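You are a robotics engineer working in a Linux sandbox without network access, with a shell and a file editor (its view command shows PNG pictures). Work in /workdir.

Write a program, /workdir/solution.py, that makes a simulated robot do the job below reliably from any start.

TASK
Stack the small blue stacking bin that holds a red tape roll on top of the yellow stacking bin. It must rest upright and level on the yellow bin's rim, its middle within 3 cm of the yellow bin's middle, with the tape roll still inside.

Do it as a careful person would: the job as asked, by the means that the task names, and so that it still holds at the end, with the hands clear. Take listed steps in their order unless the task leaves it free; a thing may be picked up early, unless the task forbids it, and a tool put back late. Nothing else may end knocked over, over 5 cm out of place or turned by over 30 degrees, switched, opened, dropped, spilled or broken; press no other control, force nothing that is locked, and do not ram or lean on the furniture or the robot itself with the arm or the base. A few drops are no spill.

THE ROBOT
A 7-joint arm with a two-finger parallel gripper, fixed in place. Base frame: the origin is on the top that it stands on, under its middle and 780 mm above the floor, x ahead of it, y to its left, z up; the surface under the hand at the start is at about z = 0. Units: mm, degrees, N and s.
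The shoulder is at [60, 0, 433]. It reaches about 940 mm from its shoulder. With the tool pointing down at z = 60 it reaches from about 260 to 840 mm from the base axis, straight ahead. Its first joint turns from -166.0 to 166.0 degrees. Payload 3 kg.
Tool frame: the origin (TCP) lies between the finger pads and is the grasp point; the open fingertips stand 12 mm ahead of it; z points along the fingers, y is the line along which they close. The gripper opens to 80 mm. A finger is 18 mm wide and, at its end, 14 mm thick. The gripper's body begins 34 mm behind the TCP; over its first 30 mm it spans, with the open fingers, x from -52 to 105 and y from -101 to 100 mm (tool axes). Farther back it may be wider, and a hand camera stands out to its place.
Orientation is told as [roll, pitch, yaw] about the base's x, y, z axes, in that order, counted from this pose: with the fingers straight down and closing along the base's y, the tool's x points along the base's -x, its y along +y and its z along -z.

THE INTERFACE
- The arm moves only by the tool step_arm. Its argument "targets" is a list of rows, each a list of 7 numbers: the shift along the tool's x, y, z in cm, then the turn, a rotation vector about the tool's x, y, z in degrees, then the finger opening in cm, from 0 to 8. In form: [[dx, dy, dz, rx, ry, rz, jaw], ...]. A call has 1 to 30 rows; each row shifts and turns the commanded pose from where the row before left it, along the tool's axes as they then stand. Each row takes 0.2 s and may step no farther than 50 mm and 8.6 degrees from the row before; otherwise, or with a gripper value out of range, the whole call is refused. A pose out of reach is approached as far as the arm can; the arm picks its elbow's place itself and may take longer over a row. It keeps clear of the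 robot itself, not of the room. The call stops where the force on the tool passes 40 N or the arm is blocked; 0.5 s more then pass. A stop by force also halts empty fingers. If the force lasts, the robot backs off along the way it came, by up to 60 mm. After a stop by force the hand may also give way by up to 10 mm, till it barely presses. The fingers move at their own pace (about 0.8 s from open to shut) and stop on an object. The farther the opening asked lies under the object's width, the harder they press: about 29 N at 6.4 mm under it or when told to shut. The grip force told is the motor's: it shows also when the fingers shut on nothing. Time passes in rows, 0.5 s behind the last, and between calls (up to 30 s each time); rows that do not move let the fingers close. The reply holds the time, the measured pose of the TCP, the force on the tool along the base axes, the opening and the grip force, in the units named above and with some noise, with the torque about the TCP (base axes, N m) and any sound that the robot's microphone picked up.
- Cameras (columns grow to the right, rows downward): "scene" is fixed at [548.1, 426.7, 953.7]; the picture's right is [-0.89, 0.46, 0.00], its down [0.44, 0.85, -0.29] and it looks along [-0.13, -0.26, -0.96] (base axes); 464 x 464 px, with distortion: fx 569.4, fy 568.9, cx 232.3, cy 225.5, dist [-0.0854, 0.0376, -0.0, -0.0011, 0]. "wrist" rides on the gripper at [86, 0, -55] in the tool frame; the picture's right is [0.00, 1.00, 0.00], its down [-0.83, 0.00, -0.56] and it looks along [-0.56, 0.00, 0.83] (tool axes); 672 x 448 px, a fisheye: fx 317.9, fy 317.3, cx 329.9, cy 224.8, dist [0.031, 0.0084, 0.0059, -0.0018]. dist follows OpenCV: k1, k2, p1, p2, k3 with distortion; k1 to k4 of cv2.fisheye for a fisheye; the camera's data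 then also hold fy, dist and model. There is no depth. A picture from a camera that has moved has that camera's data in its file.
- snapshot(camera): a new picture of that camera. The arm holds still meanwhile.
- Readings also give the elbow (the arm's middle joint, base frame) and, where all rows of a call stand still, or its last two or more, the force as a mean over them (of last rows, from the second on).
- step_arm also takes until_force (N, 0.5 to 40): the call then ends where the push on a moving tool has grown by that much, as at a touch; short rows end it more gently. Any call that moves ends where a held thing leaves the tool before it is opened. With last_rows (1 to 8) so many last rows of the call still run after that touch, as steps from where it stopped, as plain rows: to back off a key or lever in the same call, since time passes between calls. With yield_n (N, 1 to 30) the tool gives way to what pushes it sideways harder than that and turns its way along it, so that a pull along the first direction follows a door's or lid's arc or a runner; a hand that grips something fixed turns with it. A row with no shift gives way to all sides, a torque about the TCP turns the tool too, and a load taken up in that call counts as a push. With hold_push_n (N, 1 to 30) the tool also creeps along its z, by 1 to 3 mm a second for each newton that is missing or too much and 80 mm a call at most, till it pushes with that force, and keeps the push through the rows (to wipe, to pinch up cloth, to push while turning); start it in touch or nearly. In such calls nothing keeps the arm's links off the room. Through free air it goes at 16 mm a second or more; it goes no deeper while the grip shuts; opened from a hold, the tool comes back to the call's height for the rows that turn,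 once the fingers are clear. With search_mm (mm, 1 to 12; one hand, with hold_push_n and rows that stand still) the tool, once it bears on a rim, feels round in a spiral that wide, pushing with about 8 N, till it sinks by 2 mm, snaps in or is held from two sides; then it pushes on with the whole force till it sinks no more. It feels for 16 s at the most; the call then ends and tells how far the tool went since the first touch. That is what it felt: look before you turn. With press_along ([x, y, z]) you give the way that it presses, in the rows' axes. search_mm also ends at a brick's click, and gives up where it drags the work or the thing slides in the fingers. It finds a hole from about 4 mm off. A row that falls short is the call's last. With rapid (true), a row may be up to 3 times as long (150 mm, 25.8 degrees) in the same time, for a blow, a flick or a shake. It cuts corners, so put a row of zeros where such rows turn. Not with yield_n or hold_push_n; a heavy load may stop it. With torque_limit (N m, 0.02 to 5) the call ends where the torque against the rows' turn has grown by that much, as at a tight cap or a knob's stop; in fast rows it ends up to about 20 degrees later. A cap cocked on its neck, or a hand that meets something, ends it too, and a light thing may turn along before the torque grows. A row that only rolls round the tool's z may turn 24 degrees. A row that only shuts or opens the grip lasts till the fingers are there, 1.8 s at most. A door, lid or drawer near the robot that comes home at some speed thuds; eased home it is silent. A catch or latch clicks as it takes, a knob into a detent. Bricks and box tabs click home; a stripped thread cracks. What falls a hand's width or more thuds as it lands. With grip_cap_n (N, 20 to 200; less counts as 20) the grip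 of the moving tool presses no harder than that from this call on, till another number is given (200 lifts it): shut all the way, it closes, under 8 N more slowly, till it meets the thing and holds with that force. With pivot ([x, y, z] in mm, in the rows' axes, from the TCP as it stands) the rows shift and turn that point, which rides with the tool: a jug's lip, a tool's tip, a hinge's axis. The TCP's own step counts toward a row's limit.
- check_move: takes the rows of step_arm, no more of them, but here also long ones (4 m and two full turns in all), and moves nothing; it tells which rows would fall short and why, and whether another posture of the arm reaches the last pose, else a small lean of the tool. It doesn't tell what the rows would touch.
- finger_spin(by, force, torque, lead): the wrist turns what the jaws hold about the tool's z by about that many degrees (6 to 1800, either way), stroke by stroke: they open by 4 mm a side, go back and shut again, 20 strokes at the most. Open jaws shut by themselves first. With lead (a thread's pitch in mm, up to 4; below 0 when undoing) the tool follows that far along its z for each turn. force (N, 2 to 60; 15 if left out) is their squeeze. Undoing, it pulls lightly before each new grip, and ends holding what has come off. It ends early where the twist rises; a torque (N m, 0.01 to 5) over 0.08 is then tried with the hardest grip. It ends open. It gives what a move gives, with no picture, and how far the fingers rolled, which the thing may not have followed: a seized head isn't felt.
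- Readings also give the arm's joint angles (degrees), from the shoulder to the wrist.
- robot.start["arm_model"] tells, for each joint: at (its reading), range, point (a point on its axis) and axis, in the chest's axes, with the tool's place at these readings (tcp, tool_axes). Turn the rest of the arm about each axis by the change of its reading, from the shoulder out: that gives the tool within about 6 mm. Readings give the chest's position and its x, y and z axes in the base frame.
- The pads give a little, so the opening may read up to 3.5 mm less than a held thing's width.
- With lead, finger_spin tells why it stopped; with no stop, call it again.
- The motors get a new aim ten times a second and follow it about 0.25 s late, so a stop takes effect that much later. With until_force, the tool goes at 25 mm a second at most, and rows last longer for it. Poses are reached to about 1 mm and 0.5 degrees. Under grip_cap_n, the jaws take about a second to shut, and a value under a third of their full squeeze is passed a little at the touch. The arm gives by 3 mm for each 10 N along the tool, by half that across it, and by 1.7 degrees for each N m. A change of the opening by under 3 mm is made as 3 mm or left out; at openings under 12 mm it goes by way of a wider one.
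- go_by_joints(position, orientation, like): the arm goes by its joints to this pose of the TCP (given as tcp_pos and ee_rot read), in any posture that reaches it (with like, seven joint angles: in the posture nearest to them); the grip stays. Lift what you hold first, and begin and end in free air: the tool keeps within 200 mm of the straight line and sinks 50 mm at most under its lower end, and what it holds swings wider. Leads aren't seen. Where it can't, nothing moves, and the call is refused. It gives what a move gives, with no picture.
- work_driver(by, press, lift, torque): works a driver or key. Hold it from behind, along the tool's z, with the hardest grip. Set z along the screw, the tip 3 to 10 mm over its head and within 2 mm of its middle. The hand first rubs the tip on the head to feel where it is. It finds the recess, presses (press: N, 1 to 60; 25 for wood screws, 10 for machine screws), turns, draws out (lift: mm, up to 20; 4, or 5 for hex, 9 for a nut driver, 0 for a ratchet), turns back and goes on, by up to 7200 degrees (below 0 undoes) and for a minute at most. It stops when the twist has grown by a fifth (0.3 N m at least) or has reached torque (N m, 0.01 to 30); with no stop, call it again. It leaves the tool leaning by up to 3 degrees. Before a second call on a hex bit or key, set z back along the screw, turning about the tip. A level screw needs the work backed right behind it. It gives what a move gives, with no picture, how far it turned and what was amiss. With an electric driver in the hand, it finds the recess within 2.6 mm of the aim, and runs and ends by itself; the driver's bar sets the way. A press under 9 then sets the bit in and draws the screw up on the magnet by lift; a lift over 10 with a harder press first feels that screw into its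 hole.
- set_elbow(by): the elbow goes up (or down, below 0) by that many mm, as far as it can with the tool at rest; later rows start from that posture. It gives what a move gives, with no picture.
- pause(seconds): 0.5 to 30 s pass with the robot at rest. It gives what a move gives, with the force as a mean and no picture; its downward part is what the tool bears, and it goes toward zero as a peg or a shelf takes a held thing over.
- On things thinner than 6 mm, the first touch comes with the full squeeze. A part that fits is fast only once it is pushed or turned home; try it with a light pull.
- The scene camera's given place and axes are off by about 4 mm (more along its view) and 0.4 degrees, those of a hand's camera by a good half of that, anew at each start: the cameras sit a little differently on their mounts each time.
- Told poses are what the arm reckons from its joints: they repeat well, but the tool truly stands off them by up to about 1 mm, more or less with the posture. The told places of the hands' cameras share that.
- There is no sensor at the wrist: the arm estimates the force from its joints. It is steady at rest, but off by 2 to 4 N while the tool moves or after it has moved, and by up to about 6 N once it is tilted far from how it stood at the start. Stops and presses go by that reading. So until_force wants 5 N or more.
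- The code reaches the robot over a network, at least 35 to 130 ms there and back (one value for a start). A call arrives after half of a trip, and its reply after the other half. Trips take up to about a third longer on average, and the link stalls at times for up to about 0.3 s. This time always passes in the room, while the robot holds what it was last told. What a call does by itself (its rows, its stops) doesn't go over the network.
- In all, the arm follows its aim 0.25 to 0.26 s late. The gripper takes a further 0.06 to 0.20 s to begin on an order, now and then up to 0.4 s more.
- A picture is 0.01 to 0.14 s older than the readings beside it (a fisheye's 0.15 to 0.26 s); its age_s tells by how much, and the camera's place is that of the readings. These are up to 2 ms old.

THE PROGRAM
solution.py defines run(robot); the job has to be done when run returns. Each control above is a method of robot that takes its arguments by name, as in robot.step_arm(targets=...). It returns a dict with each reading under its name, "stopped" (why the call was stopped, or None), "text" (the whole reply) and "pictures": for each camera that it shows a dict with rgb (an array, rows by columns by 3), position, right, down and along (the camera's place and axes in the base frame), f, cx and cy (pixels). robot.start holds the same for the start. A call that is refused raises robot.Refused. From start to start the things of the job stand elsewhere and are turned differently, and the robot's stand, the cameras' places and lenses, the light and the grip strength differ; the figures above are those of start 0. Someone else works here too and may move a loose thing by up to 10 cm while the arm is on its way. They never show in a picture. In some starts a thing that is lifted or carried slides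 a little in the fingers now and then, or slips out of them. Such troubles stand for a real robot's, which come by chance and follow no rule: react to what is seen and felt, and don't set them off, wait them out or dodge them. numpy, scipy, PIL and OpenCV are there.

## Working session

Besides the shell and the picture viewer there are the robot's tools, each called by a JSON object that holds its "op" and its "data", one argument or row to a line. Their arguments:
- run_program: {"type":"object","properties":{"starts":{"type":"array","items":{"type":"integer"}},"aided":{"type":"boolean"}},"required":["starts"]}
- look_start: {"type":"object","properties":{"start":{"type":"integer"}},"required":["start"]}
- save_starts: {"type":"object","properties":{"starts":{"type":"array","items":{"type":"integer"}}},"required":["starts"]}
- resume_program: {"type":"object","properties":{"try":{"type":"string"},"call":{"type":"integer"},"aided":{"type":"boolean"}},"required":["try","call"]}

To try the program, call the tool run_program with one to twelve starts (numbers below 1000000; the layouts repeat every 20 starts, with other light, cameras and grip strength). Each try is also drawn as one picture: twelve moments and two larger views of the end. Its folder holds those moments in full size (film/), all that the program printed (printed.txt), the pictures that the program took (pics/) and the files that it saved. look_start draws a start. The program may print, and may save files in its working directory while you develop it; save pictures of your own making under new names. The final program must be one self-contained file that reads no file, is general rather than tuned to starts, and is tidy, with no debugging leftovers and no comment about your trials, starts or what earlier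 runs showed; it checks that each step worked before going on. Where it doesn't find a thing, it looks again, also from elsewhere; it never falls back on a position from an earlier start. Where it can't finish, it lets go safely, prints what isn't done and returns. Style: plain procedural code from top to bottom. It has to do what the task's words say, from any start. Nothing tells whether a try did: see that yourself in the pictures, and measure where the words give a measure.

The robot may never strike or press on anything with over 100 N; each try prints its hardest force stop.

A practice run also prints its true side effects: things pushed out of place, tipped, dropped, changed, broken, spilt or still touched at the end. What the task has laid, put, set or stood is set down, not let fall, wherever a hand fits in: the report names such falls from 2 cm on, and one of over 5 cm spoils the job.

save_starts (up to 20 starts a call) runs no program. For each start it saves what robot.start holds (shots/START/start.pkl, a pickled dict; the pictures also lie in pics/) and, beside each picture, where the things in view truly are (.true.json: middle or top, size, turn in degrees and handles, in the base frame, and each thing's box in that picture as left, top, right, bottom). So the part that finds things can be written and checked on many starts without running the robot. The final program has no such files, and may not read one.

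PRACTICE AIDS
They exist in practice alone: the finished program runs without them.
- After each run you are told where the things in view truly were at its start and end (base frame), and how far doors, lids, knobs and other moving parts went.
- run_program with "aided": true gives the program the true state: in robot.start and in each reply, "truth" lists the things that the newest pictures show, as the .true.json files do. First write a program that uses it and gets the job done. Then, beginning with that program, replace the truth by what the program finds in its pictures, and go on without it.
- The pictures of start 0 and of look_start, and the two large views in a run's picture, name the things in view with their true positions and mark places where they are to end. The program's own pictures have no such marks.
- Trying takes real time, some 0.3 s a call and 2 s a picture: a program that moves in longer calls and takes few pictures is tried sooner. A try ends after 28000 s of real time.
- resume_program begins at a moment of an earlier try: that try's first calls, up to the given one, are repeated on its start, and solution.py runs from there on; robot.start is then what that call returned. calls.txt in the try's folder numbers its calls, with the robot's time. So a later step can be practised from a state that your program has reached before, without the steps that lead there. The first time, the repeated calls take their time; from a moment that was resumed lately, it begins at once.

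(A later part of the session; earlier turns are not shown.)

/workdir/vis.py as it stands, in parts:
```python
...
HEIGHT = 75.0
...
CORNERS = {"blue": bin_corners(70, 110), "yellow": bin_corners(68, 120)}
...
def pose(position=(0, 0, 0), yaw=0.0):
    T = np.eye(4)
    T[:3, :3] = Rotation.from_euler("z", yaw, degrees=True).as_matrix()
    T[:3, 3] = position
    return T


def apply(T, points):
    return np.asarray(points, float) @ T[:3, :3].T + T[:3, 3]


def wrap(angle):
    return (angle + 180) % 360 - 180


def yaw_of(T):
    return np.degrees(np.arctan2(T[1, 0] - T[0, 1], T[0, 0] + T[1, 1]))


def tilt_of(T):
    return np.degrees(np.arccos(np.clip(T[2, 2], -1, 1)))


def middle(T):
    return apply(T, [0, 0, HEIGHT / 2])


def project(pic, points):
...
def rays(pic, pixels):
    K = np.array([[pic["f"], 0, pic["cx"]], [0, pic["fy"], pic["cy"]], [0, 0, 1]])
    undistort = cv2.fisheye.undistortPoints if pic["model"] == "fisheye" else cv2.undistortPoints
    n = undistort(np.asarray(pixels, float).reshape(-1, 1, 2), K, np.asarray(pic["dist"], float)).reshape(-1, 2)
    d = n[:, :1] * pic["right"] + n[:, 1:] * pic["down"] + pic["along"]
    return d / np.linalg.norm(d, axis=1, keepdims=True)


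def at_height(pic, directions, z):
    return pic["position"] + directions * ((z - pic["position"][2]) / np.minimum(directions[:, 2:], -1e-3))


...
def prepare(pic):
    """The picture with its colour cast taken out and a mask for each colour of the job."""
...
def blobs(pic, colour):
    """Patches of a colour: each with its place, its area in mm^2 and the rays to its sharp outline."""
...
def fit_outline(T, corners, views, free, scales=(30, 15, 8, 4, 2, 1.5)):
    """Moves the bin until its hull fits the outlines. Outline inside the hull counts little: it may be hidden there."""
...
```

View /workdir/pics/e1.png

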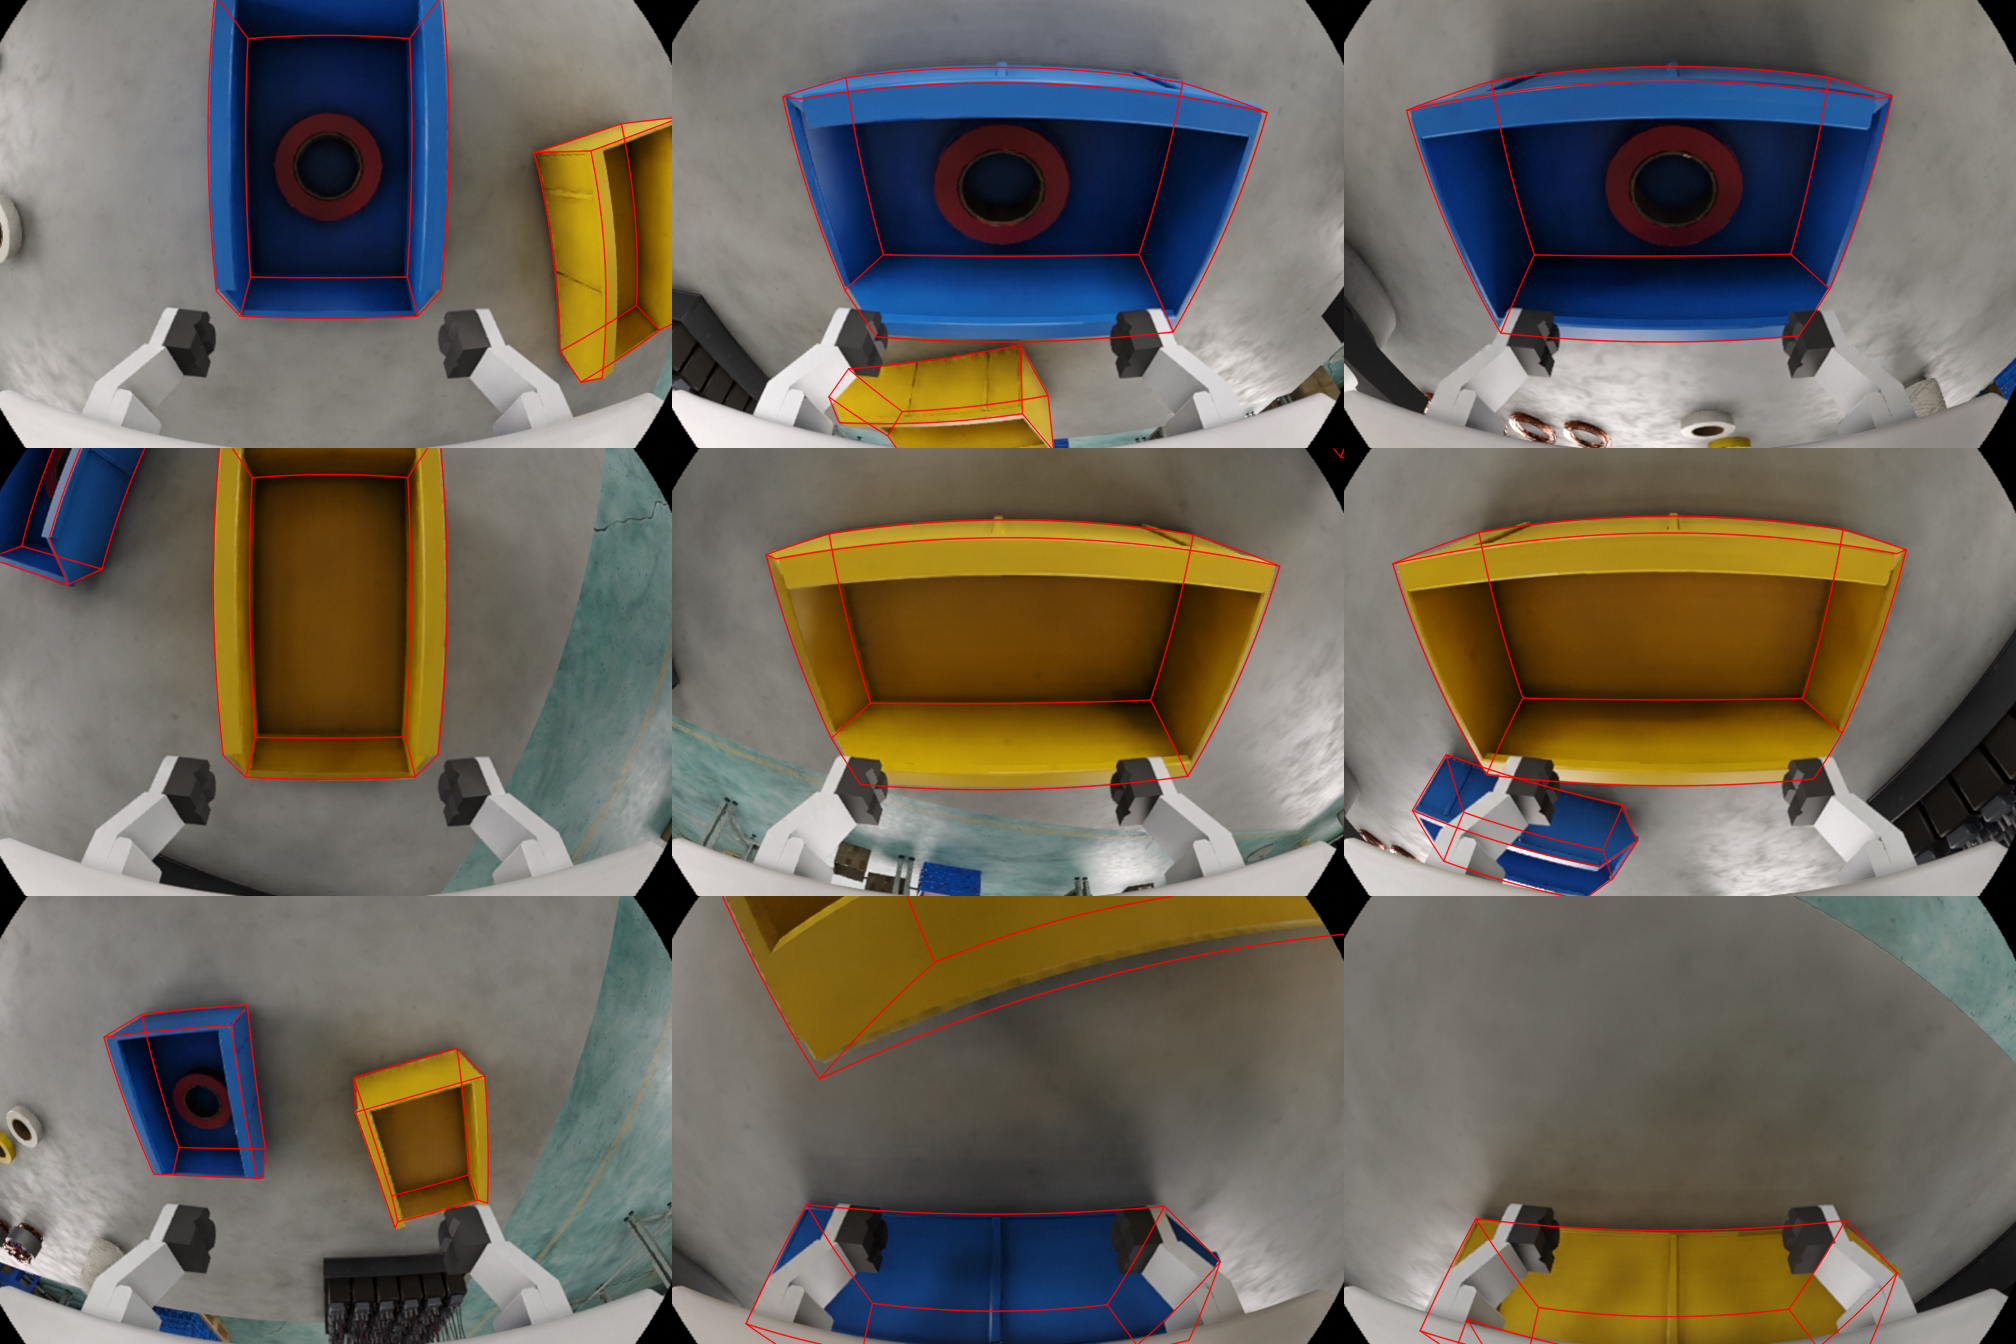

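```bash
cd /workdir; cat > act.py <<'E'


TOOL = np.diag([-1.0, 1.0, -1.0])
OPEN = 40.0
GRIPS = [pose([side * 65, 0, 52], yaw) for side in (-1, 1) for yaw in (-90, 90)]
HAND_OUTLINE = np.array([(x, y, 0) for x in (-105, -25, 52) for y in (-101, 0, 101)], float)


def locate(pic, colour, near=None, z=0.0):
    patches = blobs(pic, colour)
    if near is not None:
        patches = [p for p in patches if np.linalg.norm(p["place"] - near[:2, 3]) < 230]
    else:
        patches = [p for p in patches if 8000 < p["area"] < 70000]
    if not patches:
        return None
    main = max(patches, key=lambda p: p["area"])
    views = [(pic, np.vstack([p["rays"] for p in patches if np.linalg.norm(p["place"] - main["place"]) < 200]))]
    seeds = [pose([*main["place"], z], yaw) for yaw in range(0, 360, 45)]
    if near is not None:
        fit = fit_outline(near, CORNERS[colour], views, [0, 1, 5])
        if fit["matched"] > 0.8 and fit["outside"] < 0.02 and fit["doubt"] < 2:
            return fit
        seeds += [near @ pose([x, y, 0]) for x, y in ((0, 0), (60, 0), (-60, 0), (0, 70), (0, -70))]
    fits = [fit_outline(seed, CORNERS[colour], views, [0, 1, 5]) for seed in seeds]
    fit = min(fits, key=lambda f: f["cost"] + (0 if near is None else abs(wrap(yaw_of(f["pose"]) - yaw_of(near))) / 2000))
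    return fit if fit["matched"] > 0.55 and fit["outside"] < 0.06 and fit["doubt"] < 2 else None


def hand_pose(state):
    T = pose(state["tcp_pos"])
    T[:3, :3] = Rotation.from_euler("xyz", state["ee_rot"], degrees=True).as_matrix()
    return T


def raised(T, by):
    return pose([0, 0, by]) @ T


def bearing(T):
    return np.degrees(np.arctan2(T[1, 3], T[0, 3]))


def wrist_turn(T):
    """The hand's yaw against the arm's plane, counted from the middle of the last joint's range."""
    return wrap(yaw_of(T) - bearing(T) - 45)


def path(start, goal, step=40.0, turn=7.0, pivot=(0, 0, 0)):
    """Hand poses from start to goal; the pivot goes straight, the wrist turns within its range."""
    yaw = wrist_turn(goal) - wrist_turn(start) + wrap(bearing(goal) - bearing(start))
    a, b = apply(start, pivot), apply(goal, pivot)
    lean = Rotation.from_matrix(start[:3, :3].T @ pose(yaw=-yaw)[:3, :3] @ goal[:3, :3]).as_rotvec()
    angle = abs(yaw) + np.degrees(np.linalg.norm(lean))
    length = np.linalg.norm(b - a) + np.radians(angle) * np.linalg.norm(pivot)
    count = int(np.ceil(max(length / step, angle / turn, 1)))
    poses = []
    for s in np.linspace(0, 1, count + 1):
        T = pose(yaw=s * yaw)
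        T[:3, :3] = T[:3, :3] @ start[:3, :3] @ Rotation.from_rotvec(s * lean).as_matrix()
        T[:3, 3] = a + s * (b - a) - T[:3, :3] @ pivot
        poses.append(T)
    return poses


def rows_along(poses, jaw):
    rows = []
    for a, b in zip(poses, poses[1:]):
        change = np.linalg.inv(a) @ b
        turn = Rotation.from_matrix(change[:3, :3]).as_rotvec(degrees=True)
        rows.append([*(TOOL @ change[:3, 3] / 10).tolist(), *(TOOL @ turn).tolist(), jaw / 10])
    return rows


def move(robot, state, goal, jaw, step=40.0, turn=7.0, pivot=(0, 0, 0), **guard):
    rows = rows_along(path(hand_pose(state), goal, step, turn, pivot), jaw)
    for first in range(0, len(rows), 30):
        state.update(robot.step_arm(targets=rows[first:first + 30], **guard))
        if state["stopped"]:
            return False
    return np.linalg.norm(state["tcp_pos"] - goal[:3, 3]) < 6


def set_jaws(robot, state, jaw):
    state.update(robot.step_arm(targets=[[0, 0, 0, 0, 0, 0, jaw / 10]]))


def holding(state):
    return 2 < state["grip_width"] < 8


def look(robot, camera):
    return prepare(robot.snapshot(camera=camera)["pictures"][camera])


def obstacles(pic, state):
    value = pic["image"].max(2)
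    dark = (value < 0.4 * np.median(value)) & (cv2.dilate(pic["masks"]["blue"] | pic["masks"]["yellow"], np.ones((9, 9))) == 0)
    dark = dark.astype(np.uint8)
    hand = hand_pose(state)
    joints = [np.array([0, 0, 100.0]), np.array([60, 0, 433.0]), np.array(state["elbow"]), apply(hand, [0, 0, 230]), apply(hand, [0, 0, 60])]
    for point in np.vstack([np.linspace(a, b, 8) for a, b in zip(joints, joints[1:])]):
        radius = 130 * pic["f"] / np.linalg.norm(point - pic["position"])
        cv2.circle(dark, tuple(int(v) for v in project(pic, point)), int(radius), 0, -1)
    dark = cv2.morphologyEx(cv2.morphologyEx(dark, cv2.MORPH_CLOSE, np.ones((5, 5))), cv2.MORPH_OPEN, np.ones((7, 7)))
    pixels = np.argwhere(dark[::3, ::3])[:, ::-1] * 3
    if not len(pixels):
        return np.zeros((0, 2))
    points = at_height(pic, rays(pic, pixels), 20)[:, :2]
    return points[np.hypot(*points.T) > 330]


def gap_to_box(T, points, low, high):
    if not len(points):
        return 1000.0
    local = (points[:, :2] - T[:2, 3]) @ pose(yaw=yaw_of(T))[:2, :2]
    out = np.maximum(np.array(low) - local, local - np.array(high))
    return (np.linalg.norm(np.maximum(out, 0), axis=1) + np.minimum(out.max(1), 0)).min()


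def peek_pose(place, grip):
    inward = np.sign(np.linalg.inv(grip)[1, 3])
    return raised(place, 30) @ pose([-45, 45 * inward, 0])


def plan(blue, yellow, tall):
    options = []
    for grip, flip in itertools.product(GRIPS, (0, 180)):
        pick = blue @ grip
        place = yellow @ pose([0, 0, HEIGHT], flip) @ grip
        peek = peek_pose(place, grip)
        to_bin = np.linalg.inv(grip)
        way = path(pick, peek, pivot=to_bin[:3, 3] * [1, 1, 0]) + [place]
        gap = min(min(gap_to_box(T, tall, (-105, -101), (52, 101)), gap_to_box(T @ to_bin, tall, (-70, -110), (70, 110))) for T in way)
        finger_gap = gap_to_box(yellow, apply(pick, [(x, y, 0) for x in (-12, 12) for y in (-55, -30, 30, 55)]), (-68, -120), (68, 120))
        reach = np.array([np.hypot(*T[:2, 3]) for T in way])
        wrist = max(abs(wrist_turn(T)) for T in (pick, peek, place))
        turn = abs(wrist_turn(place) - wrist_turn(pick))
        cost = (turn / 10 + flip / 9 + 2 * max(0, 70 - gap) + 5 * max(0, 12 - finger_gap) + 2 * max(0, wrist - 140)
                + max(0, reach.max() - 790) + max(0, 350 - reach.min()) / 2)
        options.append((cost, grip, flip, f"gap {gap:.0f} finger {finger_gap:.0f} reach {reach.min():.0f}-{reach.max():.0f} wrist {wrist:.0f} turn {turn:.0f}"))
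    options.sort(key=lambda o: o[0])
    print("plan", round(options[0][0]), options[0][1][:2, 3], yaw_of(options[0][1]), *options[0][2:])
    return options[0][1:3]


def apart(A, B):
    return np.linalg.norm(middle(A) - middle(B)) + 2 * np.degrees(Rotation.from_matrix(A[:3, :3].T @ B[:3, :3]).magnitude())


def run(robot):
    state = dict(robot.start)
    scene = prepare(state["pictures"]["scene"])
    tall = obstacles(scene, state)
    blue, yellow = (locate(scene, c)["pose"] for c in ("blue", "yellow"))
    for attempt in range(3):
        grip, flip = plan(blue, yellow, tall)
        pick = blue @ grip
        over = pose([*blue[:2, 3], 200], yaw_of(pick)) @ pose([-35, 0, 0])
        move(robot, state, over, OPEN)
        fit = locate(look(robot, "wrist"), "blue", blue)
        dev("over", "blue", fit)
        before, blue = blue, fit["pose"]
        if apart(before, blue) > 30:
            continue
        move(robot, state, raised(blue @ grip, 50), OPEN)
        fit = locate(look(robot, "wrist"), "blue", blue)
        dev("pre", "blue", fit)
        before, blue = blue, fit["pose"]
        if apart(before, blue) > 10:
            continue
        pick = blue @ grip
        move(robot, state, pick, OPEN, step=10, until_force=12)
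        set_jaws(robot, state, 0)
        look(robot, "wrist")
        pivot = np.linalg.inv(grip)[:3, 3] * [1, 1, 0]
        if move(robot, state, raised(pick, HEIGHT + 30), 0, step=15):
            look(robot, "wrist")
            for _ in range(3):
                place = yellow @ pose([0, 0, HEIGHT], flip) @ grip
                if not move(robot, state, peek_pose(place, grip), 0, step=25, turn=6, pivot=pivot):
                    break
                fit = locate(look(robot, "wrist"), "yellow", yellow)
                dev("peek", "yellow", fit)
                before, yellow = yellow, fit["pose"]
                if apart(before, yellow) < 30:
                    break
            place = yellow @ pose([0, 0, HEIGHT], flip) @ grip
            if holding(state) and move(robot, state, raised(place, 30), 0, step=20):
                look(robot, "wrist")
                move(robot, state, raised(place, 12), 0, step=6, until_force=8)
                move(robot, state, raised(place, -6), 0, step=1.5, until_force=6)
                print("touch", state["tcp_pos"][2] - place[2, 3], state["contact_force"])
        set_jaws(robot, state, OPEN)
        here = hand_pose(state)
        move(robot, state, raised(here, 280 - here[2, 3]), OPEN)
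        look(robot, "wrist")
        look(robot, "scene")
        break
E
cat > shim.py <<'E'


import pickle as _pk, time as _tm
_LOG=[]; _TRUE={}
def _f(v): return '['+' '.join(f'{x:.0f}' for x in v)+']'
def dev(tag,colour,fit):
    if fit is None: print('   FIT',tag,colour,'NONE'); return
    T=fit['pose']; s=f"   FIT {tag} {colour} {_f(middle(T))} yaw {yaw_of(T):.1f} tilt {tilt_of(T):.1f} c{fit['cost']:.2f} m{fit['matched']:.2f} o{fit['outside']:.2f} d{fit['doubt']:.2f}"
    t=_TRUE.get(colour)
    if t:
        e=pose(yaw=t['yaw'])[:3,:3].T@(middle(T)-t['centre']); s+=f" ERR {e[0]:.1f} {e[1]:.1f} {e[2]:.1f} yaw {wrap(yaw_of(T)-t['yaw']):.1f} tilt {tilt_of(T)-t['tilt']:.1f}"
    print(s)
class _Spy:
    def __init__(s,r): s.r=r; s.start=r.start; s.Refused=r.Refused; s.n=0; s.last=r.start; s.note(r.start,'start',{})
    def note(s,o,name,kw):
        if 'tcp_pos' in o: s.last=o
        line=f"#{s.n} {name} "+(kw.get('camera') or '')
        if 'tcp_pos' in o: line+=f"n{len(kw.get('targets',[]))} t{o['time']:.1f} {_f(o['tcp_pos'])} {_f(o['ee_rot'])} w{o['grip_width']:.1f} g{o['grasp_force']:.0f} F{_f(o['contact_force'])} q{_f(o['joint angles'])}"
        for t in o.get('truth',[]):
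            k={'parts bin':'blue','kit bin':'yellow','tape roll':'tape'}.get(t['name'])
            if k=='tape' and 'blue' in _TRUE and np.linalg.norm(np.subtract(t['centre'],_TRUE['blue']['centre']))>220: k=None
            if k:
                if k not in _TRUE or any(_TRUE[k][a]!=t[a] for a in('centre','yaw','tilt')): line+=f" |{k} {_f(t['centre'])} y{t['yaw']:.0f} t{t['tilt']}"
                _TRUE[k]=t
        if o.get('stopped'): line+=' STOP '+o['stopped'][:70]
        if 'sound' in o.get('text',''): line+=' '+[l for l in o['text'].split('\n') if 'sound' in l][0]
        if name=='check_move': line+=o['text'][:300]
        print(line)
        if o.get('pictures'): _LOG.append({'n':s.n,'pictures':o['pictures'],'truth':dict(_TRUE),'state':{k:v for k,v in s.last.items() if k not in('pictures','truth')}})
    def __getattr__(s,name):
        def call(**kw):
            o=getattr(s.r,name)(**kw); s.n+=1; s.note(o,name,kw); return o
        return call
_run=run
def run(robot):
    try: _run(_Spy(robot))
    finally: _pk.dump(_LOG,open('log.pkl','wb'))
E
cat vis.py act.py shim.py > solution.py; cat > t3.py <<'E'
exec(open('solution.py').read())
import pickle
ims=[]
for i in range(20):
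    s=pickle.load(open(f'shots/{i}/start.pkl','rb'))
    sc=prepare(s['pictures']['scene']); tall=obstacles(sc,s)
    b,y=(locate(sc,c)['pose'] for c in('blue','yellow'))
    print(i,end=' '); g,f=plan(b,y,tall)
    im=sc['rgb'][...,::-1].copy()
    for p in project(sc,np.c_[tall,np.full(len(tall),20)]): cv2.circle(im,tuple(int(v) for v in p),1,(0,0,255),-1)
    pl=y@pose([0,0,75],f)@g
    for T,c in((b@g,(0,255,0)),(pl,(255,0,255)),(peek_pose(pl,g),(255,255,0))):
        q=apply(T,[(-105,-101,0),(-105,101,0),(52,101,0),(52,-101,0)]); q[:,2]=20
        cv2.polylines(im,[project(sc,q).astype(np.int32)],True,c,1)
    ims.append(cv2.resize(im,(340,340),interpolation=cv2.INTER_AREA))
cv2.imwrite('pics/e1.png',np.vstack([np.hstack(ims[r*5:r*5+5]) for r in range(4)]))
E
python3 t3.py
```

```text
0 plan 21 [-65.   0.] 89.99999999999999 180 gap 137 finger 183 reach 379-603 wrist 10 turn 8
1 plan 137 [65.  0.] -89.99999999999999 0 gap 5 finger 99 reach 653-787 wrist 61 turn 74
2 plan 0 [65.  0.] -89.99999999999999 0 gap 167 finger 64 reach 476-678 wrist 70 turn 2
3 plan 4 [-65.   0.] 89.99999999999999 0 gap 115 finger 128 reach 481-545 wrist 135 turn 44
4 plan 2 [-65.   0.] 89.99999999999999 0 gap 1000 finger 179 reach 489-715 wrist 39 turn 25
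5 plan 25 [-65.   0.] -89.99999999999999 180 gap 456 finger 105 reach 528-578 wrist 40 turn 54
6 plan 296 [-65.   0.] -89.99999999999999 0 gap -70 finger 121 reach 557-753 wrist 110 turn 160
7 plan 4 [65.  0.] -89.99999999999999 0 gap 150 finger 86 reach 561-636 wrist 120 turn 41
8 plan 8 [-65.   0.] 89.99999999999999 0 gap 262 finger 240 reach 390-782 wrist 71 turn 77
9 plan 78 [-65.   0.] 89.99999999999999 180 gap 52 finger 374 reach 506-813 wrist 17 turn 3
10 plan 24 [-65.   0.] 89.99999999999999 0 gap 111 finger 119 reach 499-749 wrist 125 turn 238
11 plan 5 [-65.   0.] -89.99999999999999 0 gap 145 finger 176 reach 542-639 wrist 51 turn 49
12 plan 14 [65.  0.] 89.99999999999999 0 gap 198 finger 64 reach 605-764 wrist 127 turn 142
13 plan 27 [-65.   0.] 89.99999999999999 0 gap 78 finger 247 reach 589-758 wrist 138 turn 265
14 plan 1 [65.  0.] -89.99999999999999 0 gap 91 finger 158 reach 565-765 wrist 64 turn 6
15 plan 14 [65.  0.] 89.99999999999999 0 gap 1000 finger 64 reach 472-529 wrist 119 turn 144
16 plan 0 [-65.   0.] 89.99999999999999 0 gap 129 finger 216 reach 583-753 wrist 122 turn 3
17 plan 20 [65.  0.] -89.99999999999999 0 gap 64 finger 152 reach 536-721 wrist 59 turn 80
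18 plan 15 [65.  0.] 89.99999999999999 0 gap 94 finger 85 reach 552-689 wrist 110 turn 153
19 plan 12 [65.  0.] 89.99999999999999 0 gap 69 finger 134 reach 662-758 wrist 118 turn 103
```

View /workdir/pics/e1.png

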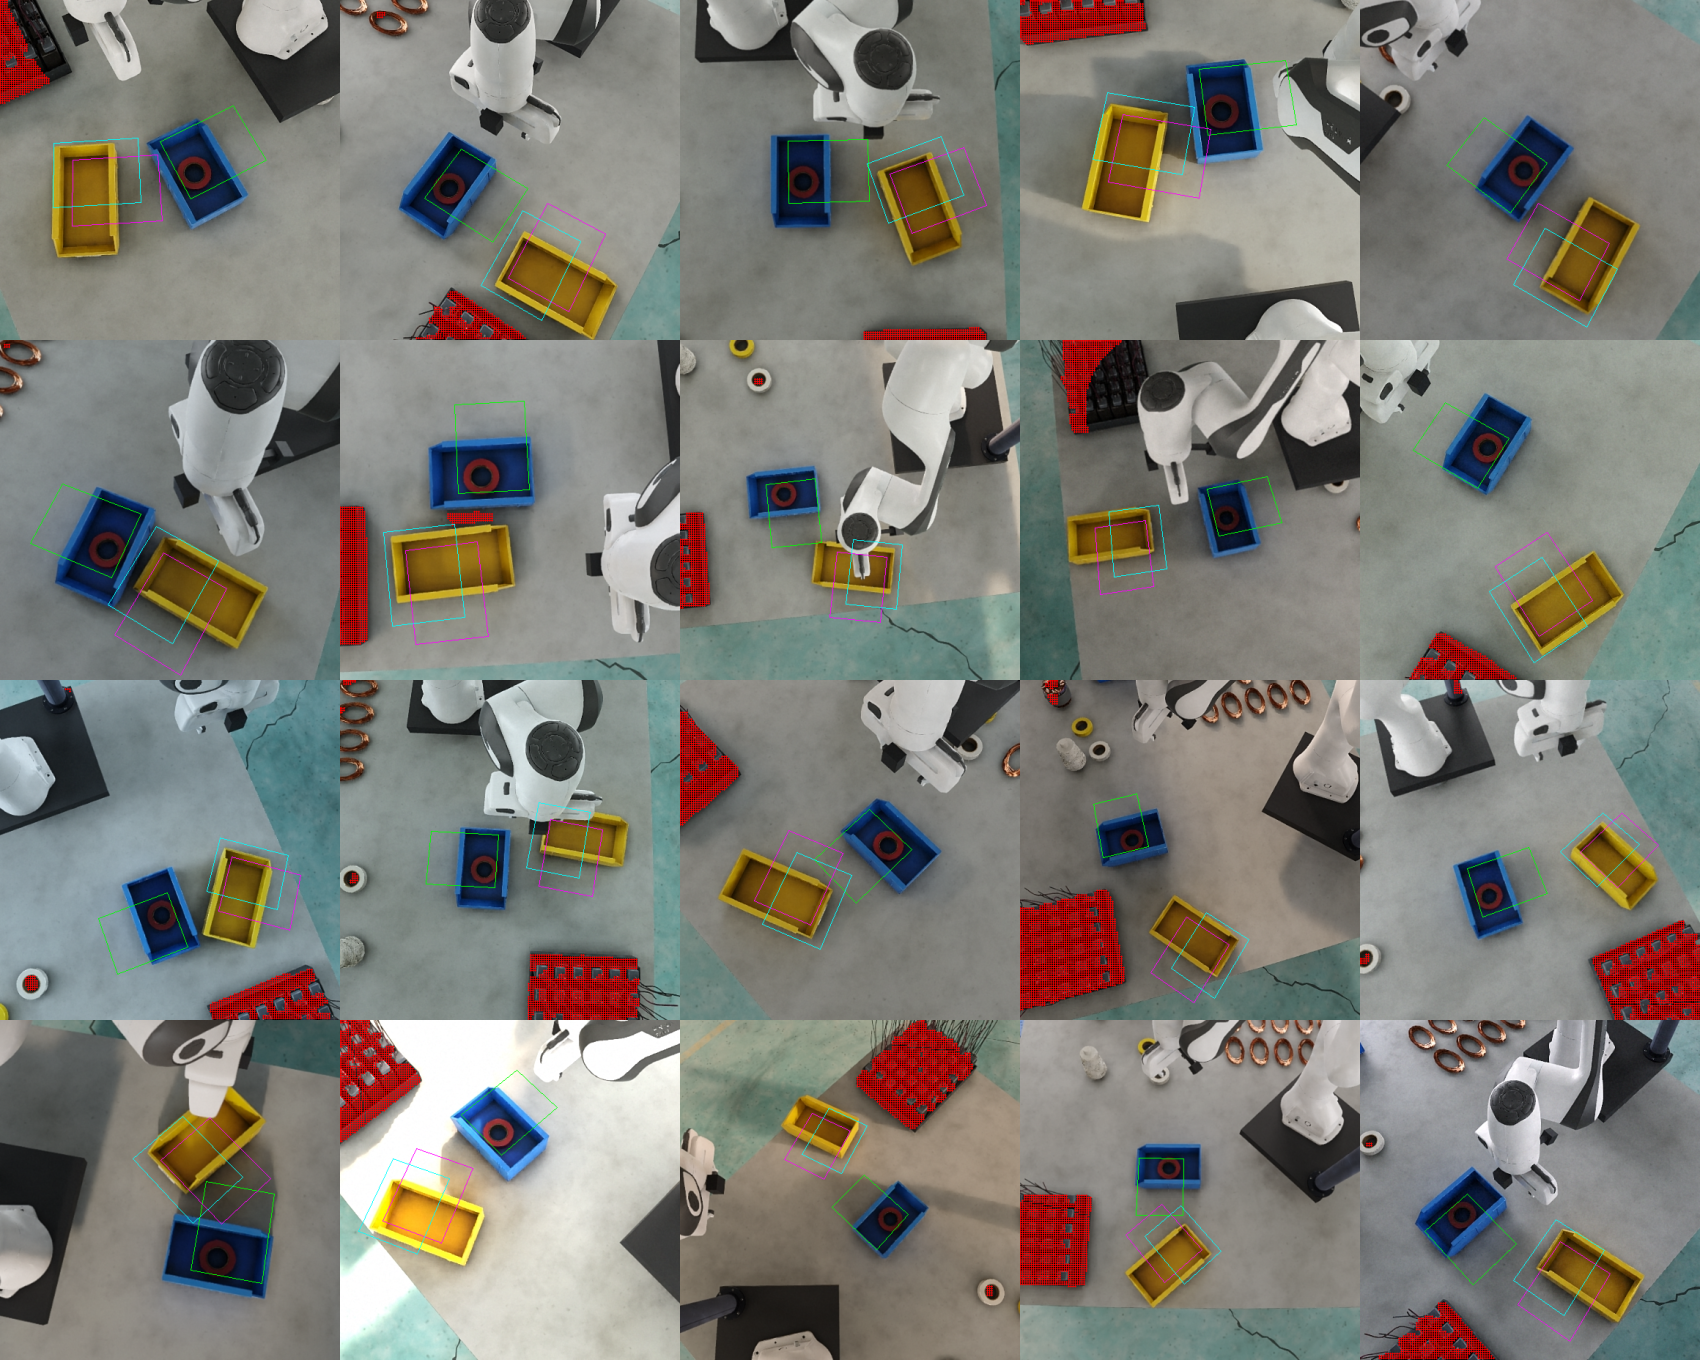

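```bash
cd /workdir; python3 - <<'E'
s=open('act.py').read()
s=s.replace("cv2.MORPH_OPEN, np.ones((7, 7)))","cv2.MORPH_OPEN, np.ones((int(45 * pic['f'] / pic['position'][2]) | 1,) * 2))")
s=s.replace("0.4 * np.median(value)","0.37 * np.median(value)")
open('act.py','w').write(s)
E
cat vis.py act.py shim.py > solution.py; python3 t3.py | sed -n '2p;4p;7p;8p'
```

```text
1 plan 126 [65.  0.] -89.99999999999999 0 gap 11 finger 99 reach 653-787 wrist 61 turn 74
3 plan 4 [-65.   0.] 89.99999999999999 0 gap 115 finger 128 reach 481-545 wrist 135 turn 44
6 plan 20 [-65.   0.] 89.99999999999999 0 gap 84 finger 121 reach 529-734 wrist 125 turn 200
7 plan 4 [65.  0.] -89.99999999999999 0 gap 151 finger 86 reach 561-636 wrist 120 turn 41
```

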